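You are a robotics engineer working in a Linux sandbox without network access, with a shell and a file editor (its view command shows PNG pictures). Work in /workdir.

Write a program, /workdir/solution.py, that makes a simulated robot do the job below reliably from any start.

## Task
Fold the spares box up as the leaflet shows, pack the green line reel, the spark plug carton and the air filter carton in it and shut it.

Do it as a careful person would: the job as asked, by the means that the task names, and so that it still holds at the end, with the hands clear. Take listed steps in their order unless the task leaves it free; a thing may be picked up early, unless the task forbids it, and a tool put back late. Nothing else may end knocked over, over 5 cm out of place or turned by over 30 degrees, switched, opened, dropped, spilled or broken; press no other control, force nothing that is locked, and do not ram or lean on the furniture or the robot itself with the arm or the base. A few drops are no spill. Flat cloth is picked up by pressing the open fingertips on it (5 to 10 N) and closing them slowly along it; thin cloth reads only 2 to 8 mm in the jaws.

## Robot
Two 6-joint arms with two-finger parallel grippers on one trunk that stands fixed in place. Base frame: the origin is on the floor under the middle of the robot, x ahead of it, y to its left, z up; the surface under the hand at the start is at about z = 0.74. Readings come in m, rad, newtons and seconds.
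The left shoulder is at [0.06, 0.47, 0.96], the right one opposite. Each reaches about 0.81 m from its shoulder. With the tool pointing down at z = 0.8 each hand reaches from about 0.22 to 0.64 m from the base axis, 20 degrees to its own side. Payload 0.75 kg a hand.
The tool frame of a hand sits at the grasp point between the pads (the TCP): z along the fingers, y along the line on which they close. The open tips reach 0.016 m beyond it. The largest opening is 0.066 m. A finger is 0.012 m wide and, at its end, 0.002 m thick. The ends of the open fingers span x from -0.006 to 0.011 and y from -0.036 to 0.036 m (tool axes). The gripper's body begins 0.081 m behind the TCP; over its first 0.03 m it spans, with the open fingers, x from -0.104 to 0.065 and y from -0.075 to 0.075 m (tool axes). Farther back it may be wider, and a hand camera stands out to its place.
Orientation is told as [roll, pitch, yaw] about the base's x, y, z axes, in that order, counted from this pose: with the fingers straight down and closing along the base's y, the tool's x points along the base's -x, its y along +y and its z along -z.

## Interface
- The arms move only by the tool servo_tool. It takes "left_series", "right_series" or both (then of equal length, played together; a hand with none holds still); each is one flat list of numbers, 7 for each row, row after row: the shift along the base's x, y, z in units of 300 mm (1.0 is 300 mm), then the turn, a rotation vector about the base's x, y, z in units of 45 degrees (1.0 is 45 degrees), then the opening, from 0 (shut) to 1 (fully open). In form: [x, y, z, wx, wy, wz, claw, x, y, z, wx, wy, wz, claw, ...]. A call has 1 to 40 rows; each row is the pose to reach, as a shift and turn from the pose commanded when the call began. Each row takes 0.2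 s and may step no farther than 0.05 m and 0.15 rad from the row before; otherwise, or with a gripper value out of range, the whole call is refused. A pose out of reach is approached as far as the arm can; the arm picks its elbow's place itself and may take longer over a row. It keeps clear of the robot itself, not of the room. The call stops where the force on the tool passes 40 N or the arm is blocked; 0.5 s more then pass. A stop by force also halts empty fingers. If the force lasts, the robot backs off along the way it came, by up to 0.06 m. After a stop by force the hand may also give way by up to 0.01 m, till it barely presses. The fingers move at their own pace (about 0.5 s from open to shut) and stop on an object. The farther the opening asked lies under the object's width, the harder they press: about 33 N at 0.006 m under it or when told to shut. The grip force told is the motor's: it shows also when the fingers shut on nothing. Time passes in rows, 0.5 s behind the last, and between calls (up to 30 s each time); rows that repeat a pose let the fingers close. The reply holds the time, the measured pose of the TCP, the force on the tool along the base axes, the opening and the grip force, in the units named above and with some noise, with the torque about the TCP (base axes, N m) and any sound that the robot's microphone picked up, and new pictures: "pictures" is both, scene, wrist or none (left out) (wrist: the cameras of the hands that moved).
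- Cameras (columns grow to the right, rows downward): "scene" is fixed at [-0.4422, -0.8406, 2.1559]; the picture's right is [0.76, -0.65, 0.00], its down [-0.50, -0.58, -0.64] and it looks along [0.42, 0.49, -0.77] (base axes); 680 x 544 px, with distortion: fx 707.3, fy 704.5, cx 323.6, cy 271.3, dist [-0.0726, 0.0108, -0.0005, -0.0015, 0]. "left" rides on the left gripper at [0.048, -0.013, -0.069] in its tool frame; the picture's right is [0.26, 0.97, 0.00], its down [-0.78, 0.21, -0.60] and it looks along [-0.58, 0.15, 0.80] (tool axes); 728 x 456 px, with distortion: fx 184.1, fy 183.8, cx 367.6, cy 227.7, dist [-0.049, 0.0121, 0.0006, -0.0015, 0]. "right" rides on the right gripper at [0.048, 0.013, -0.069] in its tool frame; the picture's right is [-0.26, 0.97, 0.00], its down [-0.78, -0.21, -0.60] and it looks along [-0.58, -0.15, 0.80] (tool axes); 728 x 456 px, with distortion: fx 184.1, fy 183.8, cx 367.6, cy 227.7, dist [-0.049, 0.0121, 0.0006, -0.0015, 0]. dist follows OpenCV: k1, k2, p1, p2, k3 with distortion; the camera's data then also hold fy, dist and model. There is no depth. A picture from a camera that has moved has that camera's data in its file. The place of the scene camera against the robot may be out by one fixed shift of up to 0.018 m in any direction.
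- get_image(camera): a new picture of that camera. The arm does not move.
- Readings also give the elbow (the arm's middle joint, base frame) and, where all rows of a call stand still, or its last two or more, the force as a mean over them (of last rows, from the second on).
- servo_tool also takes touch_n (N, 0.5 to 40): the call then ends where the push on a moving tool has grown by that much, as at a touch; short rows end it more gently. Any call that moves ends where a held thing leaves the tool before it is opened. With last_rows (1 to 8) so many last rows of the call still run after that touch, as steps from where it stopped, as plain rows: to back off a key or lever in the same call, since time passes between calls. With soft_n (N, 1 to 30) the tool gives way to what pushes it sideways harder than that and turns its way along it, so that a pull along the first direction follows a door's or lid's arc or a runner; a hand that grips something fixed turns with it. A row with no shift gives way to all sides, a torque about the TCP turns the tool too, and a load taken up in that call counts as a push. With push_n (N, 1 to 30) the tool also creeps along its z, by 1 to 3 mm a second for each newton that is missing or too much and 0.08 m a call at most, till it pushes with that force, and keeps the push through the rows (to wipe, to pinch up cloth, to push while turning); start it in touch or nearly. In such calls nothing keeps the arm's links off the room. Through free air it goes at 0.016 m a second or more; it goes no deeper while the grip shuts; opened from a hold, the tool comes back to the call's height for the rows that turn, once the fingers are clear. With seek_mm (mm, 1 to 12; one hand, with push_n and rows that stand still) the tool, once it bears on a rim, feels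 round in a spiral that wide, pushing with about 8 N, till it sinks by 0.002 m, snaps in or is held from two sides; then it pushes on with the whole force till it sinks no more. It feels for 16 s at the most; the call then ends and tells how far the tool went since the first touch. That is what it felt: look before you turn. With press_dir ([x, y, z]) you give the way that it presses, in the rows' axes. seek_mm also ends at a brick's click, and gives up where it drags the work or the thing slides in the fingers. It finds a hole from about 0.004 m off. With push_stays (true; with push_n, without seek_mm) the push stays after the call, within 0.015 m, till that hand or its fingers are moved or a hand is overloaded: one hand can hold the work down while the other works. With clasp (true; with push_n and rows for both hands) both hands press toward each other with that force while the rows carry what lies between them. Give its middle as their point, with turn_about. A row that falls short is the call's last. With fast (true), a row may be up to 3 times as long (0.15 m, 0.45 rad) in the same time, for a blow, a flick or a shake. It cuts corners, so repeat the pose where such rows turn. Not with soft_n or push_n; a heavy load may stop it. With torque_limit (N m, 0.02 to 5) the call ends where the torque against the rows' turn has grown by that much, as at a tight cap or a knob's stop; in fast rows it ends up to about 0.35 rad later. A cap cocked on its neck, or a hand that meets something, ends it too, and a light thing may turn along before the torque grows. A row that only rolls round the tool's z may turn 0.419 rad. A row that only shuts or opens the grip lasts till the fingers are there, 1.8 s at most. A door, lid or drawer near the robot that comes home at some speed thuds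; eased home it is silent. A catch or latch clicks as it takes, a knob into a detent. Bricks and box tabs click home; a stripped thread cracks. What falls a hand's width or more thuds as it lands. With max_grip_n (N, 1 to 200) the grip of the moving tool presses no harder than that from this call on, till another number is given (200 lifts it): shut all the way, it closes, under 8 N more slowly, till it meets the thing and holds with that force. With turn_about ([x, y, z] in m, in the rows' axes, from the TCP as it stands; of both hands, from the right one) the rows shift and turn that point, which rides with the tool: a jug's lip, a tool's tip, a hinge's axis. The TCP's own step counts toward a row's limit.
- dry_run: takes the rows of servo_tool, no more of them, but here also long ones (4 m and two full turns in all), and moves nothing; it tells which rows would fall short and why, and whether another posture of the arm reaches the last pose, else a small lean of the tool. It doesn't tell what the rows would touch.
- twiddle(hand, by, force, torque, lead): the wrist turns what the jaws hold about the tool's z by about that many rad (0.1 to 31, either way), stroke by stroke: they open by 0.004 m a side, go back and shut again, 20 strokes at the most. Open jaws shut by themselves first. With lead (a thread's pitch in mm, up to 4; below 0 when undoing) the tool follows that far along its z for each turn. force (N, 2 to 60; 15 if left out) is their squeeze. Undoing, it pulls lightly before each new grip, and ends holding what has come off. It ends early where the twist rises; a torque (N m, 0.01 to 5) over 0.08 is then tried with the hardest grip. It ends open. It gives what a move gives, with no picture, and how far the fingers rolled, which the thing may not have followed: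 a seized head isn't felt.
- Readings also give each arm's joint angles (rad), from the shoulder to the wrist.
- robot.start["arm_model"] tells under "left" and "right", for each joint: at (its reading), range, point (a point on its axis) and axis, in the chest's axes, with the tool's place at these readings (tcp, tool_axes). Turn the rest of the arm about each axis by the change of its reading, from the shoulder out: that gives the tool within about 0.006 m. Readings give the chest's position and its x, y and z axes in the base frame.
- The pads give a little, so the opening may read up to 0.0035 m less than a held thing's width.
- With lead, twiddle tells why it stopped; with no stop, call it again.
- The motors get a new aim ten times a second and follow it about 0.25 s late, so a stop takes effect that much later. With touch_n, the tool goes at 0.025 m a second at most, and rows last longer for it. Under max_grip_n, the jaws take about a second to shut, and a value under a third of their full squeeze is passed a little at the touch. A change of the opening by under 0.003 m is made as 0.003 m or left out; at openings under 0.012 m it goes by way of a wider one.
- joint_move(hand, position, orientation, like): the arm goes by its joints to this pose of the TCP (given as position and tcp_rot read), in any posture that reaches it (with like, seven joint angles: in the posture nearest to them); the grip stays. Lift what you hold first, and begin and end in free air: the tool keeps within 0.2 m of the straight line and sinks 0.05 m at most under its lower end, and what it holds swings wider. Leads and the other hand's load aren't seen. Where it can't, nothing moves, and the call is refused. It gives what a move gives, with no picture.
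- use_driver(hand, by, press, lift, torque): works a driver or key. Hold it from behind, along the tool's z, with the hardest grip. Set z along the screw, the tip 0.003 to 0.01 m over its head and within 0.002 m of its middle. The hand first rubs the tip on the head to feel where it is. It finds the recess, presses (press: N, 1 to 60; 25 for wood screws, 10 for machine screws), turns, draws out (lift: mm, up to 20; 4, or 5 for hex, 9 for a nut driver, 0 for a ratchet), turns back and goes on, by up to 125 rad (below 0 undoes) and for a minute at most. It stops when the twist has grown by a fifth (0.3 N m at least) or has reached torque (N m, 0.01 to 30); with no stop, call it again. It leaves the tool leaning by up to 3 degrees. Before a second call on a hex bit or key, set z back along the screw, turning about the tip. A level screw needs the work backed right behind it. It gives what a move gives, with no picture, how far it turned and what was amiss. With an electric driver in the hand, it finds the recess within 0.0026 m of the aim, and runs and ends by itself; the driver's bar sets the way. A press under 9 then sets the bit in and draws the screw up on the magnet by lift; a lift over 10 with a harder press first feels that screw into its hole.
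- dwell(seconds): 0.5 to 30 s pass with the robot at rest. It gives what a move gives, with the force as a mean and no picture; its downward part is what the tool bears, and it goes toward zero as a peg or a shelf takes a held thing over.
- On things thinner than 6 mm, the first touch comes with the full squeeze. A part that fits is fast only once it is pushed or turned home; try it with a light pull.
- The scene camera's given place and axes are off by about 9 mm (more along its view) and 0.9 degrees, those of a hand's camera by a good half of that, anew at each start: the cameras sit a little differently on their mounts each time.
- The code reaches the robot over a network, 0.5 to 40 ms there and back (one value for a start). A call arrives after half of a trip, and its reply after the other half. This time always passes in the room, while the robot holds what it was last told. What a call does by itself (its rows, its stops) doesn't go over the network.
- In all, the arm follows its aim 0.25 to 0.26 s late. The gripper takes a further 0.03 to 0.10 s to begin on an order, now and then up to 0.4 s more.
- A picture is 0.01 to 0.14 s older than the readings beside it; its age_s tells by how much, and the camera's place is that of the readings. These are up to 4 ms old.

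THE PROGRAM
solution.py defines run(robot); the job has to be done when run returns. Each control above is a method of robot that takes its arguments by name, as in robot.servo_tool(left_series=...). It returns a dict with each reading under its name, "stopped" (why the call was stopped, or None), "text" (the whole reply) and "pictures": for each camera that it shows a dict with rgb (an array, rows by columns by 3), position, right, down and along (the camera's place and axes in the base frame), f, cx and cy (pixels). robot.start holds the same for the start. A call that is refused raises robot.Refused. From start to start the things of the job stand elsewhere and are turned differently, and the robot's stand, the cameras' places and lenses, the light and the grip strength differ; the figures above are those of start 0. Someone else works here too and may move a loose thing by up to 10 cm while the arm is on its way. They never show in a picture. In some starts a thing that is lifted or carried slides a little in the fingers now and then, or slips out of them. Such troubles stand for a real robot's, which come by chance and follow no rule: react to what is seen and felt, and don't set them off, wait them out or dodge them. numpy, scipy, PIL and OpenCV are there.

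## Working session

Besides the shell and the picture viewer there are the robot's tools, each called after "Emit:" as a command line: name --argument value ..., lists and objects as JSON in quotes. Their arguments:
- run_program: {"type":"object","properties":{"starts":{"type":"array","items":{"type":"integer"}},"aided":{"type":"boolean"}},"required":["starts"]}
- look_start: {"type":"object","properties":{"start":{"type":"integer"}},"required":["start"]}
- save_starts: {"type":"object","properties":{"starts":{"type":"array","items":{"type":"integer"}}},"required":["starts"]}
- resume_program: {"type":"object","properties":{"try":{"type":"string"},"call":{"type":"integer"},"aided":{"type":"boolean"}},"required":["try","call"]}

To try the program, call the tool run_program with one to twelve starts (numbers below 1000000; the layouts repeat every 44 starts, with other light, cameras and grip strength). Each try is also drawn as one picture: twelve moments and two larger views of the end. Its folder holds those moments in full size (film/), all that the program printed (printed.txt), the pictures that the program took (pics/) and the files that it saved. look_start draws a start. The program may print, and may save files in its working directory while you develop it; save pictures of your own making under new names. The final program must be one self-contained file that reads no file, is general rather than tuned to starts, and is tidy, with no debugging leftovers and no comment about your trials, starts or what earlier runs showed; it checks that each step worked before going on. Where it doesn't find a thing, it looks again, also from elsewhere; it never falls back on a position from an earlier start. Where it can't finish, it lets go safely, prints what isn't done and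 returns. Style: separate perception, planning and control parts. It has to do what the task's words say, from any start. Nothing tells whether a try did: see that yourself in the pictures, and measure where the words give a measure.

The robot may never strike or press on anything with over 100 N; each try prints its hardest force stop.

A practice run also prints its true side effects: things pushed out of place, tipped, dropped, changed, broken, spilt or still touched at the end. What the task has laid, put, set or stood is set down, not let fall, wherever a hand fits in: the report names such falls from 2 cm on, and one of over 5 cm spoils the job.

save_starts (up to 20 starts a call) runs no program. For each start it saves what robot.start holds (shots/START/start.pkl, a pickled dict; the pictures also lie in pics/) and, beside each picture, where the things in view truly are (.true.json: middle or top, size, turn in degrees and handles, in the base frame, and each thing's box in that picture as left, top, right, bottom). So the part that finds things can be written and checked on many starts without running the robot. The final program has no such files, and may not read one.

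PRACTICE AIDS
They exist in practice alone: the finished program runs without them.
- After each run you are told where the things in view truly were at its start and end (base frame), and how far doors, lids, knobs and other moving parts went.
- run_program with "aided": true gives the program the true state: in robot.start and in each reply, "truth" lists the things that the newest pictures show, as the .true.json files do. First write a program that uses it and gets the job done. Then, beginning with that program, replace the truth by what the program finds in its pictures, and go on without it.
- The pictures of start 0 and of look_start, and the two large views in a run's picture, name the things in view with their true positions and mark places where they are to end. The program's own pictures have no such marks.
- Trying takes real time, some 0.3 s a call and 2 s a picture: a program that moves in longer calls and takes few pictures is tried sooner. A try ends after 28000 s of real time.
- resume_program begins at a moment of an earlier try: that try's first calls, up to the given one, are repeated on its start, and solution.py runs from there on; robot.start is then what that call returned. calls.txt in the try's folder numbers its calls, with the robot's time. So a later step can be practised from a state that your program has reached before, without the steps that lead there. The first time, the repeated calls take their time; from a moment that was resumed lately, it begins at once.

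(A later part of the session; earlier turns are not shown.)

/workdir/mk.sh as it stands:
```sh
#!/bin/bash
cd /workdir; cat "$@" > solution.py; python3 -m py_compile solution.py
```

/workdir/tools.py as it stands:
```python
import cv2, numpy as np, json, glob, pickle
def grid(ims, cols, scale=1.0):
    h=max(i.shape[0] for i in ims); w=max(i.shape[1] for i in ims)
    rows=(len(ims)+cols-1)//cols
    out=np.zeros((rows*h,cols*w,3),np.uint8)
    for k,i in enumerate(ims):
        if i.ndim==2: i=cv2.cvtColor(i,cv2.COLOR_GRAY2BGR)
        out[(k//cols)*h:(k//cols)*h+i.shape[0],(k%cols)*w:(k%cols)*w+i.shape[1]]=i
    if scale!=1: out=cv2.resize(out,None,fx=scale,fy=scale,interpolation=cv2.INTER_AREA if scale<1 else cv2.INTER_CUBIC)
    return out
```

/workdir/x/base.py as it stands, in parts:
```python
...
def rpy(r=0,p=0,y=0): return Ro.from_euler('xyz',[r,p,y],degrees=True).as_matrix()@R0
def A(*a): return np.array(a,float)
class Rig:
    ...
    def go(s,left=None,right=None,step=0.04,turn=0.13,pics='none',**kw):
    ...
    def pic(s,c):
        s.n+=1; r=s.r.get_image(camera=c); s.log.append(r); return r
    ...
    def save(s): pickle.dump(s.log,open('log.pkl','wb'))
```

Emit:
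run_program --starts '[4]' --aided true

```text
start 4: the program ran to its end; ended at 46 s after 46 calls; force stops 1, the hardest at 45 N; side effects: none; picture: runs/004_start4/film.png
truly, at the start (base frame, m): spares box middle [0.344, -0.099, 0.741], turned -167.0 degrees; green line reel middle [0.259, 0.156, 0.749], turned -105.0 degrees; spares box inside top [0.344, -0.101, 0.743], turned -167.0 degrees; spark plug carton middle [0.339, 0.193, 0.749], turned -78.0 degrees; air filter carton middle [0.423, 0.146, 0.748], turned -80.0 degrees; spares box inner wall middle [0.312, 0.043, 0.741], turned to 0.0 degrees (shut 90.0, open 0.0); spares box wall top middle [0.318, 0.018, 0.741], turned to -0.0 degrees (shut 90.0, open 0.0); spares box front wall middle [0.324, -0.007, 0.741], turned to -0.0 degrees (shut 90.0, open 0.0); spares box left front ear middle [0.425, 0.018, 0.741], turned to -0.0 degrees (shut 90.0, open 0.0); spares box right front ear middle [0.221, -0.028, 0.741], turned to -0.0 degrees (shut 90.0, open 0.0); spares box right side middle [0.242, -0.122, 0.741], turned to 0.0 degrees (shut 90.0, open 0.0); spares box right back ear middle [0.263, -0.213, 0.741], turned to 0.0 degrees (shut 90.0, open 0.0); spares box left side middle [0.446, -0.077, 0.741], turned to 0.0 degrees (shut 90.0, open 0.0); spares box back wall middle [0.364, -0.191, 0.741], turned to -0.0 degrees (shut 90.0, open 0.0); spares box right lid wing middle [0.293, -0.301, 0.741], turned to 0.0 degrees (shut 90.0, open 0.0); spares box left back ear middle [0.466, -0.168, 0.741], turned to 0.0 degrees (shut 90.0, open 0.0)
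truly, at the end (base frame, m): spares box middle [0.348, -0.097, 0.742], turned -167.0 degrees; green line reel middle [0.259, 0.156, 0.749], turned -105.0 degrees; spares box inside top [0.348, -0.099, 0.743], turned -167.0 degrees; spark plug carton middle [0.339, 0.193, 0.749], turned -78.0 degrees; air filter carton middle [0.423, 0.146, 0.748], turned -80.0 degrees; spares box back wall middle [0.368, -0.189, 0.741], turned to -0.0 degrees (shut 90.0, open 0.0); spares box right side middle [0.246, -0.12, 0.742], turned to 0.0 degrees (shut 90.0, open 0.0); spares box front wall middle [0.327, -0.005, 0.742], turned to 0.0 degrees (shut 90.0, open 0.0); spares box left side middle [0.449, -0.075, 0.742], turned to 0.0 degrees (shut 90.0, open 0.0); spares box wall top middle [0.321, 0.02, 0.742], turned to 0.0 degrees (shut 90.0, open 0.0); spares box right back ear middle [0.267, -0.212, 0.742], turned to 0.0 degrees (shut 90.0, open 0.0); spares box right front ear middle [0.225, -0.026, 0.742], turned to 0.0 degrees (shut 90.0, open 0.0); spares box left back ear middle [0.47, -0.166, 0.742], turned to 0.0 degrees (shut 90.0, open 0.0); spares box inner wall middle [0.316, 0.045, 0.742], turned to 0.0 degrees (shut 90.0, open 0.0); spares box left front ear middle [0.428, 0.02, 0.742], turned to 0.0 degrees (shut 90.0, open 0.0); spares box lid middle [0.388, -0.276, 0.741], turned to 0.0 degrees (shut 90.0, open 0.0)
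truly, parts that move: spares box inner wall turns from 90 (shut) to 0 (open) degrees: 0 at the start, 0 to 0 on the way, 0 at the end; spares box wall top turns from 90 (shut) to 0 (open) degrees: -0 at the start, -0 to -0 on the way, 0 at the end; spares box front wall turns from 90 (shut) to 0 (open) degrees: -0 at the start, -0 to -0 on the way, 0 at the end; spares box left front ear turns from 90 (shut) to 0 (open) degrees: -0 at the start, -0 to -0 on the way, 0 at the end; spares box right front ear turns from 90 (shut) to 0 (open) degrees: -0 at the start, -0 to -0 on the way, 0 at the end; spares box right side turns from 90 (shut) to 0 (open) degrees: 0 at the start, 0 to 0 on the way, 0 at the end; spares box right back ear turns from 90 (shut) to 0 (open) degrees: 0 at the start, 0 to 0 on the way, 0 at the end; spares box left side turns from 90 (shut) to 0 (open) degrees: 0 at the start, 0 to 0 on the way, 0 at the end
0.0001, 0.9599]
chest axes: [[1.0, 0.0, 0.0], [0.0, 1.0, 0.0], [0.0, 0.0, 1.0]]
stops so far: 1, the hardest at 45 N
stopped in row 2 (right hand): the force on the tool changed by as much as was asked; the commanded pose now lies on the row's line, as far along as the tool got
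24  r p [ 342.8 -101.   760.3] err [-0.2 -0.3  0. ] [0. 0. 0.] F [0.7, -0.2, -0.2] w 0.0
25  r p [ 340.3 -104.3  779.2] err [ -2.7  -3.6 -11.1] [-0.9  0.7 -0. ] F [-0.6, -0.6, -1.8] w 0.0
26  r p [ 340.9 -104.6  780.6] err [-4.1 -3.9 -9.7] [-1.1  0.9 -0.1] F [-0.9, -0.8, -2.0] w 0.0
27  r p [ 342.5 -104.   781.7] err [-4.5 -3.3 -8.6] [-0.9  0.7 -0.1] F [-1.6, -1.6, -1.6] w 0.0
28  r p [ 343.6 -104.8  782. ] err [-5.4 -4.1 -8.3] [-0.9  0.7 -0.1] F [-1.4, 0.0, -1.5] w 0.0
29  r p [ 345.7 -104.1  783.5] err [-5.3 -3.4 -6.8] [-0.8  0.6 -0.1] F [-1.5, -1.8, -1.9] w 0.0
30  r p [ 345.9 -103.9  783.7] err [-3.1 -3.2 -6.6] [-0.8  0.6 -0.1] F [0.0, 0.2, -2.2] w 0.0
31  r p [ 346.1 -103.5  784.1] err [-0.9 -2.8 -6.2] [-0.7  0.5 -0.1] F [1.1, 1.7, -1.8] w 0.0
32  r p [ 346.4 -103.1  784.2] err [ 1.4 -2.4 -6.1] [-0.6  0.4 -0.1] F [3.0, 3.9, -1.5] w 0.0
33  r p [ 345.6 -103.5  783.5] err [ 2.6 -2.8 -6.8] [-0.6  0.5 -0.1] F [3.6, 3.9, -3.1] w 0.0
34  r p [ 344.3 -104.4  783.7] err [ 3.3 -3.7 -6.6] [-0.6  0.5 -0.1] F [4.5, 4.3, -1.9] w 0.0
35  r p [ 342.2 -104.4  784.1] err [ 3.2 -3.7 -6.2] [-0.6  0.4 -0.2] F [4.0, 3.9, -2.6] w 0.0
36  r p [ 340.4 -103.3  784.3] err [ 1.4 -4.6 -6. ] [-0.6  0.4 -0.1] F [0.5, 0.4, -1.9] w 0.0
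37  r p [ 339.8 -102.6  784.7] err [ 0.8 -5.9 -5.6] [-0.6  0.5 -0.1] F [-0.7, -2.8, -0.7] w 0.0
38  r p [ 340.8 -100.7  786.6] err [ 1.8 -6.  -3.7] [-0.5  0.4 -0.1] F [-1.9, -3.5, -0.2] w 0.0
39  r p [341.1 -98.3 787.8] err [ 2.1 -5.6 -2.5] [-0.3  0.2 -0.2] F [-2.2, -2.8, 0.7] w 0.0
40  r p [341.1 -98.1 788. ] err [ 2.1 -3.4 -2.3] [-0.3  0.2 -0.1] F [-0.7, -2.3, 1.1] w 0.0
41  r p [341.3 -97.8 788.2] err [ 2.3 -1.1 -2.1] [-0.2  0.1 -0.1] F [1.0, 1.8, 0.2] w 0.0
42  r p [340.9 -98.3 787.7] err [ 1.9  0.4 -2.6] [-0.2  0.1 -0.1] F [2.5, 3.7, -1.9] w 0.0
43  r p [340.7 -98.5 787.2] err [ 1.7  2.2 -3.1] [-0.2  0.1 -0.1] F [2.3, 2.7, -1.3] w 0.0
44  r p [ 339.1 -100.7  785.3] err [ 0.1  2.  -5. ] [-0.5  0.3 -0.1] F [1.7, 3.9, -2.2] w 0.0
45  r p [ 338.7 -103.4  784. ] err [-0.3  1.3 -6.3] [-0.6  0.4 -0. ] F [2.6, 5.0, -2.2] w 0.0
left hand would fall short: row 1 (row 1: the arm would meet the other arm; short by 0.115 m and 0.0 rad; no clear posture reaches the last pose from here)
```

```bash
cd /workdir; ls runs/*/ runs/*/pics; head -c 7000 runs/004_start4/printed.txt; head -5 runs/004_start4/calls.txt; python3 -c "
from tools import *
fs=sorted(glob.glob('runs/004_start4/pics/*right.png'))
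ims=[cv2.imread(f)[::-1,::-1].copy() for f in fs[1:]]
cv2.imwrite('v/a.png',grid(ims[:8],2,1))
"
```

```text
runs/004_start4/:
calls.txt
film
film.png
log.pkl
pics
printed.txt
solution.py

runs/004_start4/pics:
000_left.json
000_left.png
000_right.json
000_right.png
000_scene.json
000_scene.png
001_left.json
001_left.png
001_right.json
001_right.png
001_scene.json
001_scene.png
002_right.json
002_right.png
003_right.json
003_right.png
004_right.json
004_right.png
006_right.json
006_right.png
007_right.json
007_right.png
008_right.json
008_right.png
008_scene.json
008_scene.png
027_right.json
027_right.png
027_scene.json
027_scene.png
<class 'list'> [{'name': 'spares box', 'centre': [0.344, -0.099, 0.741], 'size': [0.163, 0.143, 0.003], 'yaw': -167.0, 'tilt': 0, 'foot_top_z': [0.74, 0.743]}, {'name': 'green line reel', 'centre': [0.259, 0.156, 0.749], 'size': [0.048, 0.048, 0.018], 'yaw': -105.0, 'tilt': 0, 'foot_top_z': [0.74, 0.758]}, {'name'
['Refused', 'start']
1  r p [ 356.8 -158.5  975. ] err [-3.2  1.5 -5. ] [-0.3  0.8  0.7] F [2.5, 4.3, 0.3] w 0.066
1  l p [ 303.9  295.7 1000.4] err [ 3.9 -4.3  0.4] [-0.2 -0.   0. ] F [1.9, -0.8, 0.7] w 0.066
t: 1.4
left_position: [0.3039, 0.2957, 1.0004]
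left_tcp_rot: [-0.004, 0.0, 0.0]
left_contact_force: [1.9, -0.8, 0.7]
left_ft_torque: [0.05, 0.02, 0.01]
left_width: 0.066
left_grasp_force: 0.1
left_joint angles: [0.618, -0.175, 0.0, 1.965, 0.003, 1.351, 0.618]
left_elbow: [0.0658, 0.4659, 1.266]
right_position: [0.3568, -0.1585, 0.975]
right_tcp_rot: [-0.005, -0.423, 0.014]
right_contact_force: [2.5, 4.3, 0.3]
right_ft_torque: [-0.01, 0.04, 0.02]
right_width: 0.066
right_grasp_force: 0.2
right_joint angles: [0.967, 0.115, 0.0, 1.775, -0.401, 1.04, 1.122]
right_elbow: [0.1131, -0.3932, 1.2511]
left joints allow a turn about the tool's z of: [3.665, -2.443]
right joints allow a turn about the tool's z of: [1.92, -4.189]
chest position: [-0.0001, -0.0001, 0.9599]
chest axes: [[1.0, 0.0, 0.0], [0.0, 1.0, 0.0], [0.0, 0.0, 1.0]]
dict_keys(['stopped', 'text', 't', 'left_position', 'left_tcp_rot', 'left_contact_force', 'left_ft_torque', 'left_width', 'left_grasp_force', 'left_joint angles', 'left_elbow', 'right_position', 'right_tcp_rot', 'right_contact_force', 'right_ft_torque', 'right_width', 'right_grasp_force', 'right_joint angles', 'right_elbow', "left joints allow a turn about the tool's z of", "right joints allow a turn about the tool's z of", 'chest position', 'chest axes', 'truth', 'pictures'])
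2  r p [ 415.8 -160.6  922.1] err [-4.2 -0.6  2.1] [0.3 0.3 0.7] F [-0.6, -0.7, 0.9] w 0.066
3  r p [ 295.6 -162.1  922.1] err [-4.4 -2.1  2.1] [-0.3 -0.2 -0.3] F [-4.1, -3.8, -1.2] w 0.066
4  r p [ 296.1 -162.   921.9] err [-3.9 -2.   1.9] [-0.1  0.  -0.4] F [-3.0, -2.4, 0.7] w 0.0
5  r p [328.5 -65.1 860.2] err [-1.5 -5.1  0.2] [ 0.2  0.5 -0.5] F [-4.9, -6.1, 0.1] w 0.0
6  r p [ 327.1 -270.9  860.1] err [-2.9 -0.9  0.1] [ 0.2  0.8 -0.6] F [3.8, 2.3, -0.3] w 0.0
7  r p [ 336.3 -107.1  803.1] err [-7.7 -7.1  3.1] [0.1 0.6 0.2] F [-2.9, -4.2, -0.2] w 0.0
8  r p [ 339.1 -104.9  782.5] err [-4.9 -4.9  2.5] [0.1 0.2 0.3] F [-2.6, -2.8, 0.8] w 0.0
9  r p [ 340.2 -103.3  775.3] err [-3.8 -3.3  5.3] [ 0.5 -0.1  0.3] F [-1.0, -0.1, 2.0] w 0.0
10  r p [ 340.5 -102.8  770.5] err [-3.5 -2.8  5.5] [ 0.6 -0.2  0.3] F [-0.9, 0.5, 1.0] w 0.0
11  r p [ 339.9 -103.8  764.8] err [-4.1 -3.8  4.8] [0.3 0.  0.3] F [-1.2, -1.0, 1.8] w 0.0
12  r p [ 339.7 -103.8  760. ] err [-4.3 -3.8  5. ] [0.4 0.  0.3] F [-2.3, -2.9, 4.3] w 0.0
13  r p [ 339.9 -103.6  760. ] err [-4.1 -3.6 10. ] [0.4 0.  0.3] F [-4.2, -5.4, 12.4] w 0.0
14  r p [ 340.1 -103.4  759.9] err [-3.9 -3.4 14.9] [ 0.4 -0.1  0.3] F [-7.5, -8.4, 21.4] w 0.0
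15  r p [ 341.7 -101.5  760.1] err [-2.3 -1.5 20.1] [ 0.8 -0.4  0.3] F [-7.8, -10.0, 26.1] w 0.0
16  r p [ 342.6 -100.3  760.1] err [-1.4 -0.3 25.1] [ 1.1 -0.6  0.3] F [-9.4, -12.0, 31.3] w 0.0
   STOP 17 stopped in row 3 (right hand): the force on the tool passed its limit at 45 N (the readings are from after the stop); the commanded pose is now the measured one
17  r p [343.6 -97.6 760.2] err [0. 0. 0.] [0. 0. 0.] F [1.1, 1.7, -1.2] w 0.0
18  r p [345.7 -94.6 760.2] err [ 1.7  5.4 20.2] [ 0.9 -0.6  0.1] F [-3.6, -4.4, 22.8] w 0.0008
19  r p [345.7 -95.  760.3] err [ 1.7  5.  10.3] [ 0.9 -0.6  0.1] F [-0.3, 2.1, 11.9] w 0.0002
20  r p [344.1 -98.2 760.2] err [0.1 1.8 0.2] [ 0.2 -0.1  0. ] F [2.6, 4.4, 0.0] w 0.0
21  r p [ 341.7 -101.7  764.6] err [-2.3 -1.7 -5.4] [-0.5  0.5 -0. ] F [2.7, 5.5, -3.3] w 0.0
22  r p [ 340.7 -102.9  774. ] err [-3.3 -2.9 -6. ] [-0.7  0.7 -0. ] F [1.9, 3.0, -3.1] w 0.0
   STOP 23 stopped in row 2 (right hand): the force on the tool changed by as much as was asked; the commanded pose now lies on the row's line, as far along as the tool got
23  r p [ 343.  -100.7  760.3] err [0. 0. 0.] [0. 0. 0.] F [0.1, 1.4, 0.0] w 0.0
t: 29.9
left_position: [0.3029, 0.2971, 0.9996]
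left_tcp_rot: [-0.005, 0.0, 0.0]
left_contact_force: [0.5, -1.4, 0.7]
left_ft_torque: [0.05, 0.06, -0.02]
left_width: 0.066
left_grasp_force: 0.0
left_joint angles: [0.616, -0.18, 0.0, 1.974, 0.005, 1.344, 0.614]
left_elbow: [0.0641, 0.4669, 1.266]
right_position: [0.343, -0.1007, 0.7603]
right_tcp_rot: [0.026, -0.016, 0.007]
right_contact_force: [0.1, 1.4, 0.0]
right_ft_torque: [0.08, -0.04, -0.01]
right_width: 0.0
right_grasp_force: 0.1
right_joint angles: [0.915, 0.672, 0.0, 1.618, 0.007, 0.82, 0.904]
right_elbow: [0.2021, -0.2851, 1.158]
right joints allow a turn about the tool's z of: [2.094, -3.84]
chest position: [-0.0001, -0.0001, 0.9599]
chest axes: [[1.0, 0.0, 0.0], [0.0, 1.0, 0.0], [0.0, 0.0, 1.0]]
stops so far: 1, the hardest at 45 N
stopped in row 2 (right hand): the force on the tool changed by as much as was asked; the commanded pose now lies on the row's line, as far along as the tool got
24  r p [ 342.8 -101.   760.3] err [-0.2 -0.3  0. ] [0. 0. 0.] F [0.7, -0.2, -0.2] w 0.0
25  r p [ 340.3 -104.3  779.2] err [ -2.7  -3.6 -11.1] [-0.9  0.7 -0. ] F [-0.6, -0.6, -1.8] w 0.0
26  r p [ 340.9 -104.6  780.6] err [-4.1 -3.9 -9.7] [-1.1  0.9 -0.1] F [-0.9, -0.8, -2.0] w 0.0
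27  r p [ 342.5 -104.   781.7] err [-4.5 -3.3 -8.6] [-0.9  0.7 -0.1] F [-1.6, -1.6, -1.6] w 0.0
28  r p [ 343.6 -104.8  782. ] err [-5.4 -4.1 -8.3] [-0.9  0.7 -0.1] F [-1.4, 0.0, -1.5] w 0.0
29  r p [ 345.7 -104.1  783.5] err [-5.3 -3.4 -6.8] [-0.8  0.6 -0.1] F [-1.5, -1.8, -1.9] w 0.0
30  r p [ 345.9 -103.9  783.7] err [-3.1 -3.2 -6.6] [-0.8  0.6 -0.1] F [0.0, 0.2, -2.2] w 0.0
31  r p [ 346.1 -103.5  784.1] err [-0.9 -2.8 -6.2] [-0.7  0.5 -0.1] F [1.1, 1.7, -1.8] w 0.0
32  r p [ 346.4 -103.1  784.2] err [ 1.4 -2.4 -6.1] [-0.6  0.4 -0.1] F [3.0, 3.9, -1.5] w 0.0
33  r p [ 345.6 -103.5  783.5] err [ 2.6 -2.8 -6.8] [-0.6  0.5 -0.1] F [3.6, 3.9, -3.1] w 0.0
34  r p [ 344.3 -104.4  783.7] err [ 3.3 -3.7 -6.6] [-0.6  0.5 -0.1] F [4.5, 4.3, -1.9] w 0.0
35  r p [ 342.2 -104.4  784.1] err [ 3.2 -3.7 -6.2] [-0.6  0.4 -0.2] F [4.0, 3.9, -2.6] w 0.0
36  r p [ 340.4 -103.3  784.3] err [ 1.4 -4.6 -6. ] [-0.6  0.4 -0.1] F [0.5, 0.4, -1.9] w 0.0
37  r p [ 339.8 -102.6  784.7] err [ 0.8 -5.9 -5.6] [-0.6  0.5 -0.1] F [-0.7, -2.8, -0.7] w 0.0
38  r p [ 340.8 -100.7  786.6] err [ 1.8 -6.  -3.7] [-0.5  0.4 -0.1] F [-1.9, -3.5, -0.2] w 0.0
39  r p [341.1 -98.3 787.8] err [ 2.1 -5.6 -2.5] [-0.3  0.2 -0.2] F [-2.2, -2.8, 0.7] w 0.0
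40  r p [341.1 -98.1 788. ] err [ 2.1 -3.4 -2.3] [-0.3  0.2 -0.1] F [-0.7, -2.3, 1.1] w 0.0
41  r p [341.3 -97.8 788.2] err [ 2.3 -1.1 -2.1] [-0.2  0.1 -0.1] F [1.0, 1.8, 0.2] w 0.0
42  r p [340.9 -98.3 787.7] err [ 1.9  0.4 -2.6] [-0.2  0.1 -0.1] F [2.5, 3.7, -1.9] w 0.0
43  r p [340.7 -98.5 787.2] e1 1.4 s servo_tool
2 2.5 s servo_tool
3 4.8 s servo_tool
4 6.7 s servo_tool
5 8.1 s servo_tool
```

View /workdir/v/a.png

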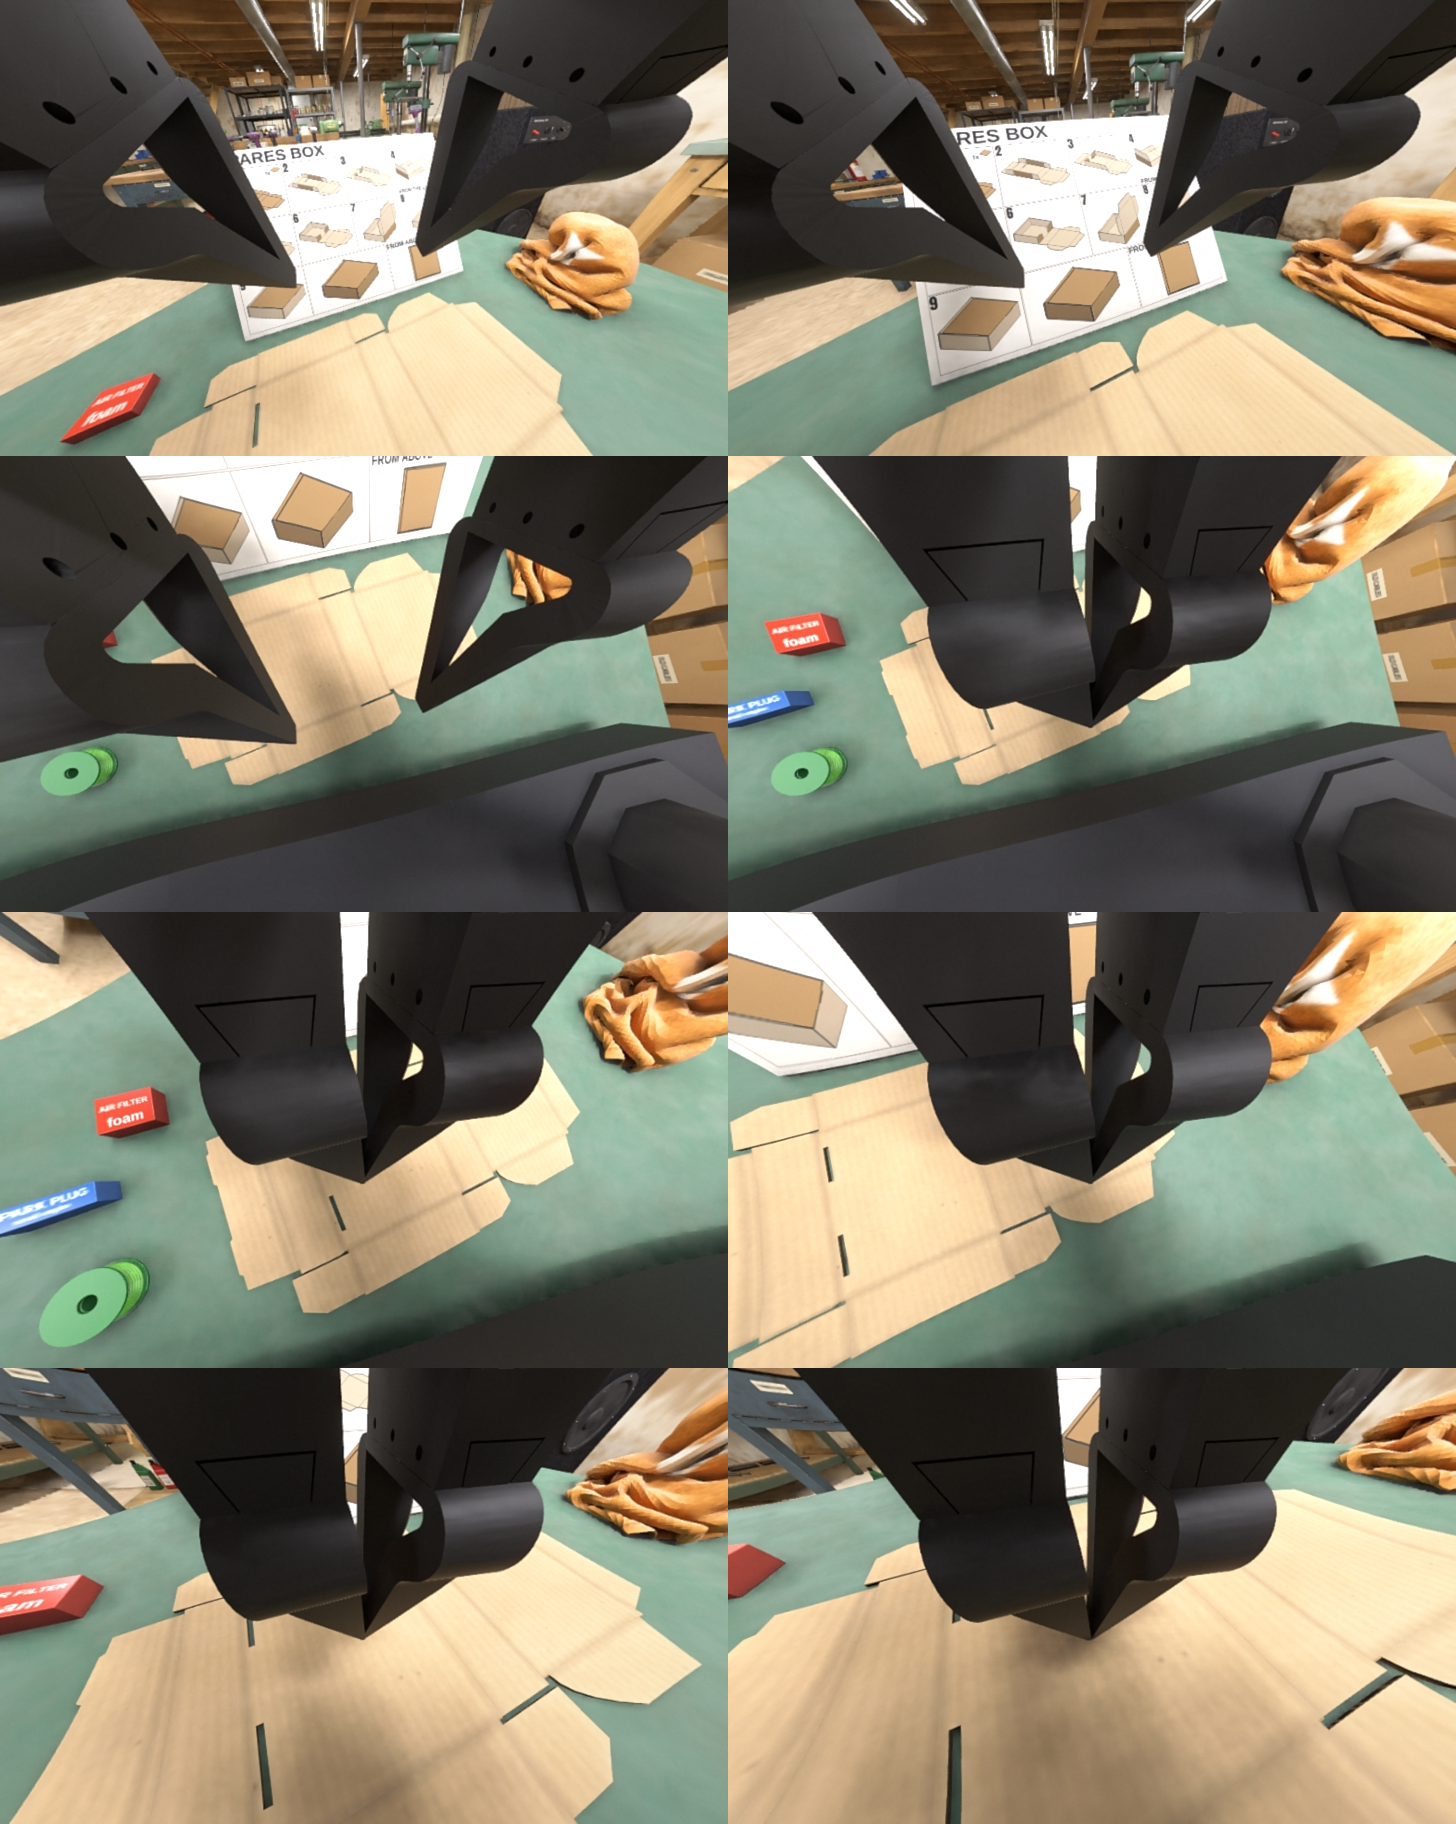

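```bash
cd /workdir
cat >> tools.py <<'E'
def project(cam,P):
    P=np.asarray(P,float); Rm=np.array([cam['right'],cam['down'],cam['along']],float)
    q=(P-np.array(cam['position']))@Rm.T
    x=q[...,0]/q[...,2]; y=q[...,1]/q[...,2]; k1,k2,p1,p2,k3=cam['dist']; r=x*x+y*y
    s=1+k1*r+k2*r*r+k3*r**3
    return np.stack([cam['f']*(x*s+2*p1*x*y+p2*(r+2*x*x))+cam['cx'],cam['fy']*(y*s+p1*(r+2*y*y)+2*p2*x*y)+cam['cy']],-1)
def truth(i):
    th={}
    for c in ['scene','left','right']:
        for t in json.load(open(f'shots/{i}/pics/000_{c}.true.json'))['things']: th[t['name']]=t
    return th
def start(i): return pickle.load(open(f'shots/{i}/start.pkl','rb'))
E
cat > rect.py <<'E'
from tools import *
ims=[]
for i in [8,15,24]:
    d=start(i); cam=d['pictures']['scene']; b=truth(i)['spares box']
    a=np.radians(b['yaw']-180); c=np.array(b['centre'])
    U,V=np.meshgrid(np.arange(-150,150,.5),np.arange(200,-320,-.5))
    P=np.stack([c[0]+(U*np.cos(a)-V*np.sin(a))/1000,c[1]+(U*np.sin(a)+V*np.cos(a))/1000,0*U+.743],-1)
    m=project(cam,P).astype(np.float32)
    im=cv2.remap(cam['rgb'][...,::-1],m[...,0],m[...,1],cv2.INTER_CUBIC)
    for u in range(-150,150,50): cv2.line(im,((u+150)*2,0),((u+150)*2,1040),(255,0,0),1); cv2.putText(im,str(u),((u+150)*2,12),0,.5,(0,0,255))
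    for v in range(-300,200,50): cv2.line(im,(0,(200-v)*2),(600,(200-v)*2),(255,0,0),1); cv2.putText(im,str(v),(0,(200-v)*2),0,.5,(0,0,255))
    ims.append(im)
cv2.imwrite('v/a.png',grid(ims,3))
# part table in box frame
import collections
acc=collections.defaultdict(list)
for i in range(44):
    th=truth(i); b=th['spares box']; 
    if 'spares box front wall' not in th: continue
    if 'spares box right side' in th and 'spares box left side' in th:
        d=np.array(th['spares box left side']['centre'])-th['spares box right side']['centre']; a=np.arctan2(d[1],d[0])
    else: continue
    R=np.array([[np.cos(a),np.sin(a),0],[-np.sin(a),np.cos(a),0],[0,0,1]])
    for n,t in th.items():
        if 'pivot' in t: acc[n].append(np.r_[R@(np.array(t['pivot'])-b['centre']),R@(np.array(t['centre'])-b['centre']),R@(np.array(t.get('handles',[b['centre']])[0])-b['centre'])][[0,1,3,4,6,7]])
for n,v in acc.items(): print(n,len(v),np.round(np.mean(v,0)*1000,1))
E
python3 rect.py
```

```text
spares box front wall 44 [-0.1 71.7  0.  94.4  0.   0. ]
spares box wall top 43 [ -0.  116.5  -0.  120.2   0.    0. ]
spares box inner wall 39 [-0.000e+00  1.235e+02 -0.000e+00  1.457e+02 -1.000e-01  1.597e+02]
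spares box left front ear 31 [104.7  68.3 104.1  96.8  94.8 119.1]
spares box left side 44 [ 81.5  -0.  104.2   0.    0.    0. ]
spares box right front ear 40 [-104.8   68.3 -104.1   96.8  -99.9  119. ]
spares box right side 44 [-8.160e+01  1.000e-01 -1.042e+02  0.000e+00  0.000e+00  0.000e+00]
spares box back wall 44 [ -0.  -71.6  -0.  -94.2   0.    0. ]
spares box left back ear 37 [ 104.7  -68.2  103.9  -93.7   94.8 -112.7]
spares box right back ear 43 [-104.8  -68.2 -103.9  -93.6  -99.8 -112.7]
spares box right lid wing 26 [ -77.1 -183.3  -94.1 -186.1 -106.1 -196.4]
spares box lid 28 [ 0.000e+00 -1.165e+02 -1.000e-01 -1.833e+02  0.000e+00  0.000e+00]
spares box left lid wing 8 [  77.  -183.5   94.1 -186.1  106.  -196.4]
spares box lid flap 2 [-2.000e-01 -2.495e+02 -2.000e-01 -2.679e+02  1.000e-01 -2.791e+02]
```

View /workdir/v/a.png

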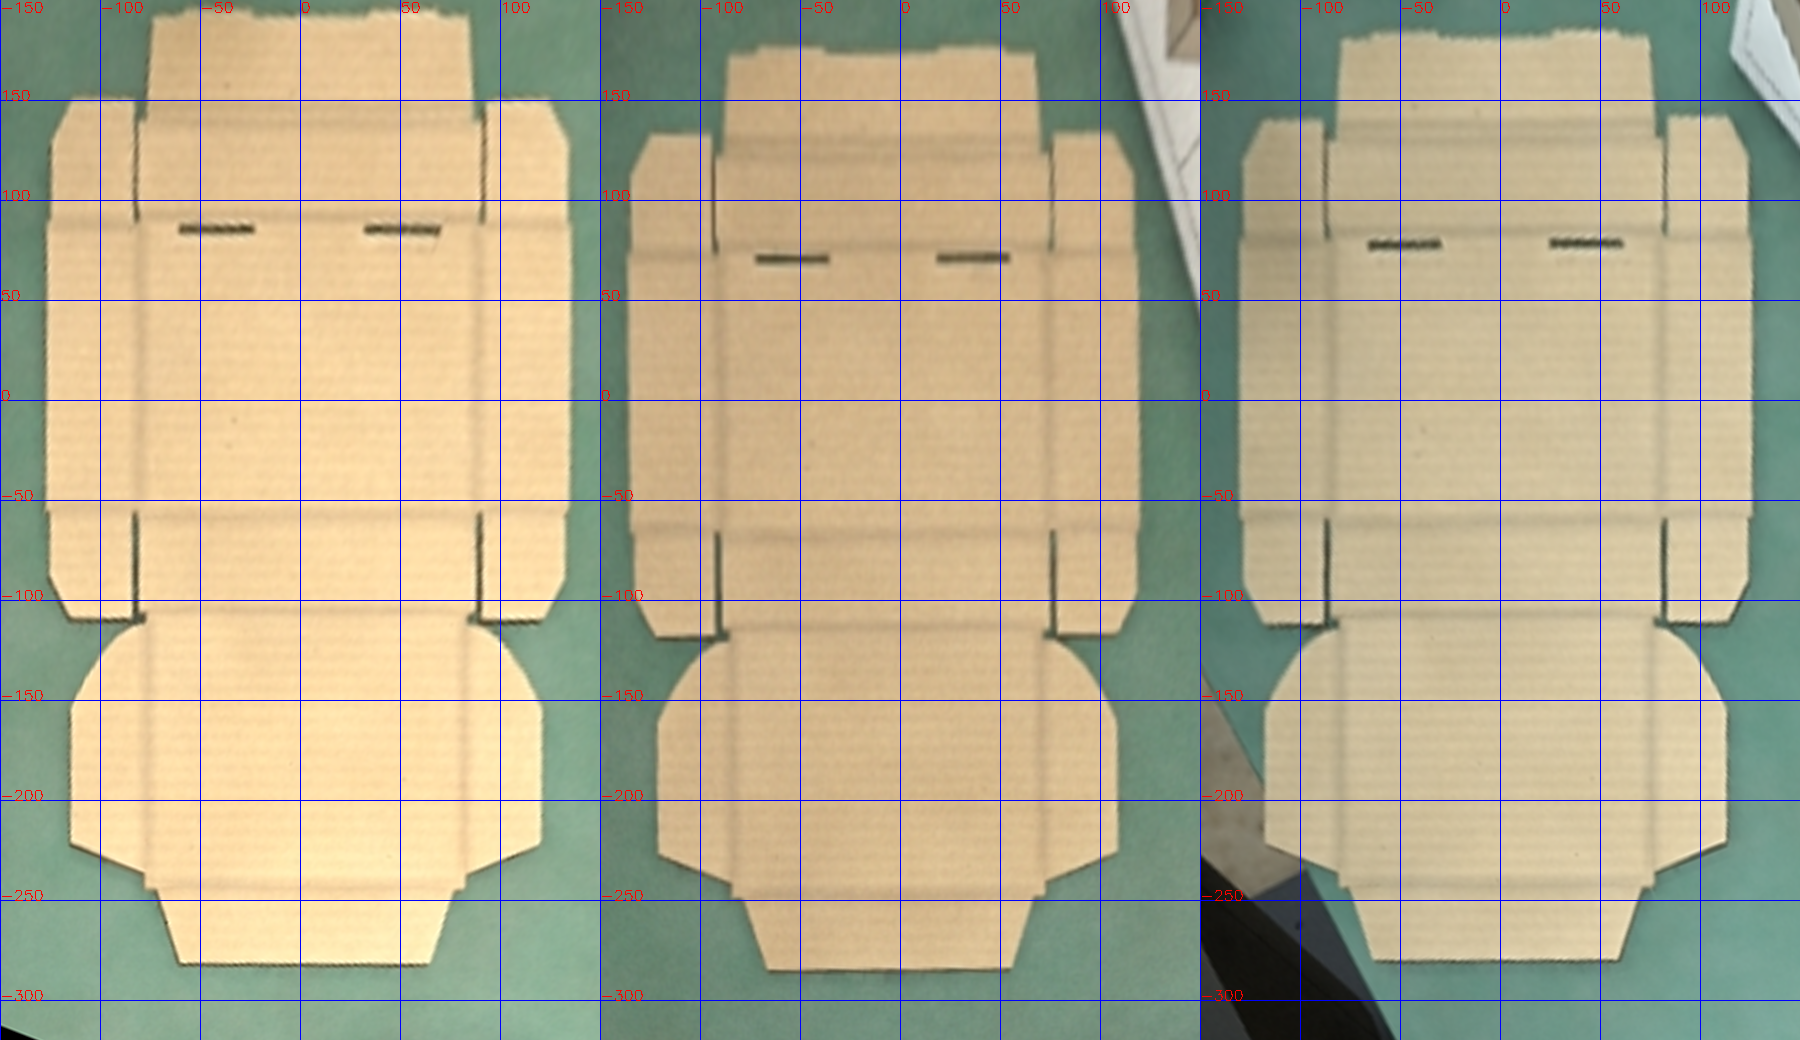

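```bash
cd /workdir; cat > x/e2.py <<'E'
def look(cam_p,target,hand):
    # tool pose putting the hand camera at cam_p looking at target, tool x up-ish
    s=1 if hand=='right' else -1
    Rc=np.array([[-.26*s,.97,0],[-.78,-.21*s,-.6],[-.58,-.15*s,.8]]).T
    u,_,v=np.linalg.svd(Rc); Rc=u@v
    al=(target-cam_p)/np.linalg.norm(target-cam_p); dn=A(0,0,1)-al[2]*al; dn/=np.linalg.norm(dn)
    R=np.array([np.cross(dn,al),dn,al]).T@Rc.T
    return cam_p-R@A(.048,.013*s,-.069),R
def run(robot):
    g=Rig(robot)
    g.go(left=[(A(.3,.3,1.0),rpy())],right=[(A(.344,-.10,.85),rpy(0,25,13),1),(A(.344,-.10,.785),)],pics='wrist')
    for o in (.7,.4,.15,0,1):
        g.go(right=[(None,None,o)]*4,pics='wrist')
    for p,r in [((.36,-.1,.86),(0,0,0)),((.36,-.1,.82),(0,0,60)),((.36,-.1,.82),(0,0,100)),((.36,-.1,.82),(25,0,100)),((.36,-.1,.82),(-25,0,100)),((.36,-.1,.82),(0,0,0)),((.36,-.1,.82),(0,0,-80)),((.36,-.15,.82),(0,0,-170)),((.36,-.15,.82),(0,0,-80)),((.3,-.25,.84),(0,20,0)),((.44,-.1,.84),(0,10,0)),((.3,-.0,.84),(20,20,0))]:
        g.go(right=[(A(*p),rpy(*r))],pics='wrist')
    g.go(right=[(A(.36,-.08,.82),rpy(0,0,0))],left=[(A(.3,.2,.9),rpy(0,0,-90))])
    g.go(left=[(A(.36,.04,.80),rpy(-15,0,-90))],pics='both')
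    for y in (0,45,90,-45,-90):
        for o in (1,0):
            g.go(right=[(None,rpy(0,0,y),o)]*4); g.pic('left')
    g.save()
E
./mk.sh x/base.py x/e2.py
```

```text
(no output)
```

Emit:
run_program --starts '[4]' --aided true

```text
start 4: the program ran to its end; ended at 57 s after 40 calls; force stops 0; side effects: none; picture: runs/005_start4/film.png
truly, at the start (base frame, m): spares box middle [0.344, -0.099, 0.741], turned -167.0 degrees; green line reel middle [0.259, 0.156, 0.749], turned -105.0 degrees; spares box inside top [0.344, -0.101, 0.743], turned -167.0 degrees; spark plug carton middle [0.339, 0.193, 0.749], turned -78.0 degrees; air filter carton middle [0.423, 0.146, 0.748], turned -80.0 degrees; spares box inner wall middle [0.312, 0.043, 0.741], turned to 0.0 degrees (shut 90.0, open 0.0); spares box wall top middle [0.318, 0.018, 0.741], turned to -0.0 degrees (shut 90.0, open 0.0); spares box front wall middle [0.324, -0.007, 0.741], turned to -0.0 degrees (shut 90.0, open 0.0); spares box left front ear middle [0.425, 0.018, 0.741], turned to -0.0 degrees (shut 90.0, open 0.0); spares box right front ear middle [0.221, -0.028, 0.741], turned to -0.0 degrees (shut 90.0, open 0.0); spares box right side middle [0.242, -0.122, 0.741], turned to 0.0 degrees (shut 90.0, open 0.0); spares box right back ear middle [0.263, -0.213, 0.741], turned to 0.0 degrees (shut 90.0, open 0.0); spares box left side middle [0.446, -0.077, 0.741], turned to 0.0 degrees (shut 90.0, open 0.0); spares box back wall middle [0.364, -0.191, 0.741], turned to -0.0 degrees (shut 90.0, open 0.0); spares box right lid wing middle [0.293, -0.301, 0.741], turned to 0.0 degrees (shut 90.0, open 0.0); spares box left back ear middle [0.466, -0.168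, 0.741], turned to 0.0 degrees (shut 90.0, open 0.0)
truly, at the end (base frame, m): spares box middle [0.344, -0.099, 0.741], turned -167.0 degrees; green line reel middle [0.259, 0.156, 0.749], turned -105.0 degrees; spares box inside top [0.344, -0.101, 0.743], turned -167.0 degrees; spark plug carton middle [0.339, 0.193, 0.749], turned -78.0 degrees; air filter carton middle [0.423, 0.146, 0.748], turned -80.0 degrees; spares box inner wall middle [0.312, 0.043, 0.741], turned to 0.0 degrees (shut 90.0, open 0.0); spares box wall top middle [0.318, 0.018, 0.741], turned to -0.0 degrees (shut 90.0, open 0.0); spares box left side middle [0.446, -0.077, 0.741], turned to 0.0 degrees (shut 90.0, open 0.0); spares box front wall middle [0.324, -0.007, 0.741], turned to -0.0 degrees (shut 90.0, open 0.0); spares box left front ear middle [0.425, 0.018, 0.741], turned to -0.0 degrees (shut 90.0, open 0.0); spares box back wall middle [0.364, -0.191, 0.741], turned to -0.0 degrees (shut 90.0, open 0.0); spares box left back ear middle [0.466, -0.168, 0.741], turned to 0.0 degrees (shut 90.0, open 0.0); spares box right side middle [0.242, -0.122, 0.741], turned to 0.0 degrees (shut 90.0, open 0.0); spares box right front ear middle [0.221, -0.028, 0.741], turned to -0.0 degrees (shut 90.0, open 0.0); spares box right back ear middle [0.263, -0.213, 0.741], turned to 0.0 degrees (shut 90.0, open 0.0); spares box lid middle [0.384, -0.278, 0.741], turned to -0.0 degrees (shut 90.0, open 0.0)
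truly, parts that move: spares box inner wall turns from 90 (shut) to 0 (open) degrees: 0 at the start, 0 to 0 on the way, 0 at the end; spares box wall top turns from 90 (shut) to 0 (open) degrees: -0 at the start, -0 to -0 on the way, -0 at the end; spares box front wall turns from 90 (shut) to 0 (open) degrees: -0 at the start, -0 to -0 on the way, -0 at the end; spares box left front ear turns from 90 (shut) to 0 (open) degrees: -0 at the start, -0 to -0 on the way, -0 at the end; spares box right front ear turns from 90 (shut) to 0 (open) degrees: -0 at the start, -0 to -0 on the way, -0 at the end; spares box right side turns from 90 (shut) to 0 (open) degrees: 0 at the start, 0 to 0 on the way, 0 at the end; spares box right back ear turns from 90 (shut) to 0 (open) degrees: 0 at the start, 0 to 0 on the way, 0 at the end; spares box left side turns from 90 (shut) to 0 (open) degrees: 0 at the start, 0 to 0 on the way, 0 at the end
   STOP 33 stopped in row 8 (right hand): the arm was blocked (hand on the other arm); the commanded pose is now the measured one
```

```bash
cd /workdir; python3 -c "
from tools import *
L=pickle.load(open('runs/005_start4/log.pkl','rb'))
ims=[r['pictures']['left']['rgb'][::-1,::-1,::-1] for r in L[20:] if 'left' in (r.get('pictures') or {})]
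g=lambda i:(255*(i/255.)**.55).astype(np.uint8)
cv2.imwrite('v/a.png',grid([g(i[60:330,200:530]) for i in ims[:8]],4,1.5))
ims=[r['pictures']['right']['rgb'][::-1,::-1,::-1] for r in L[:6]]
cv2.imwrite('v/b.png',grid([g(ims[0]),g(ims[2])],1,2))
"
```

```text
(no output)
```

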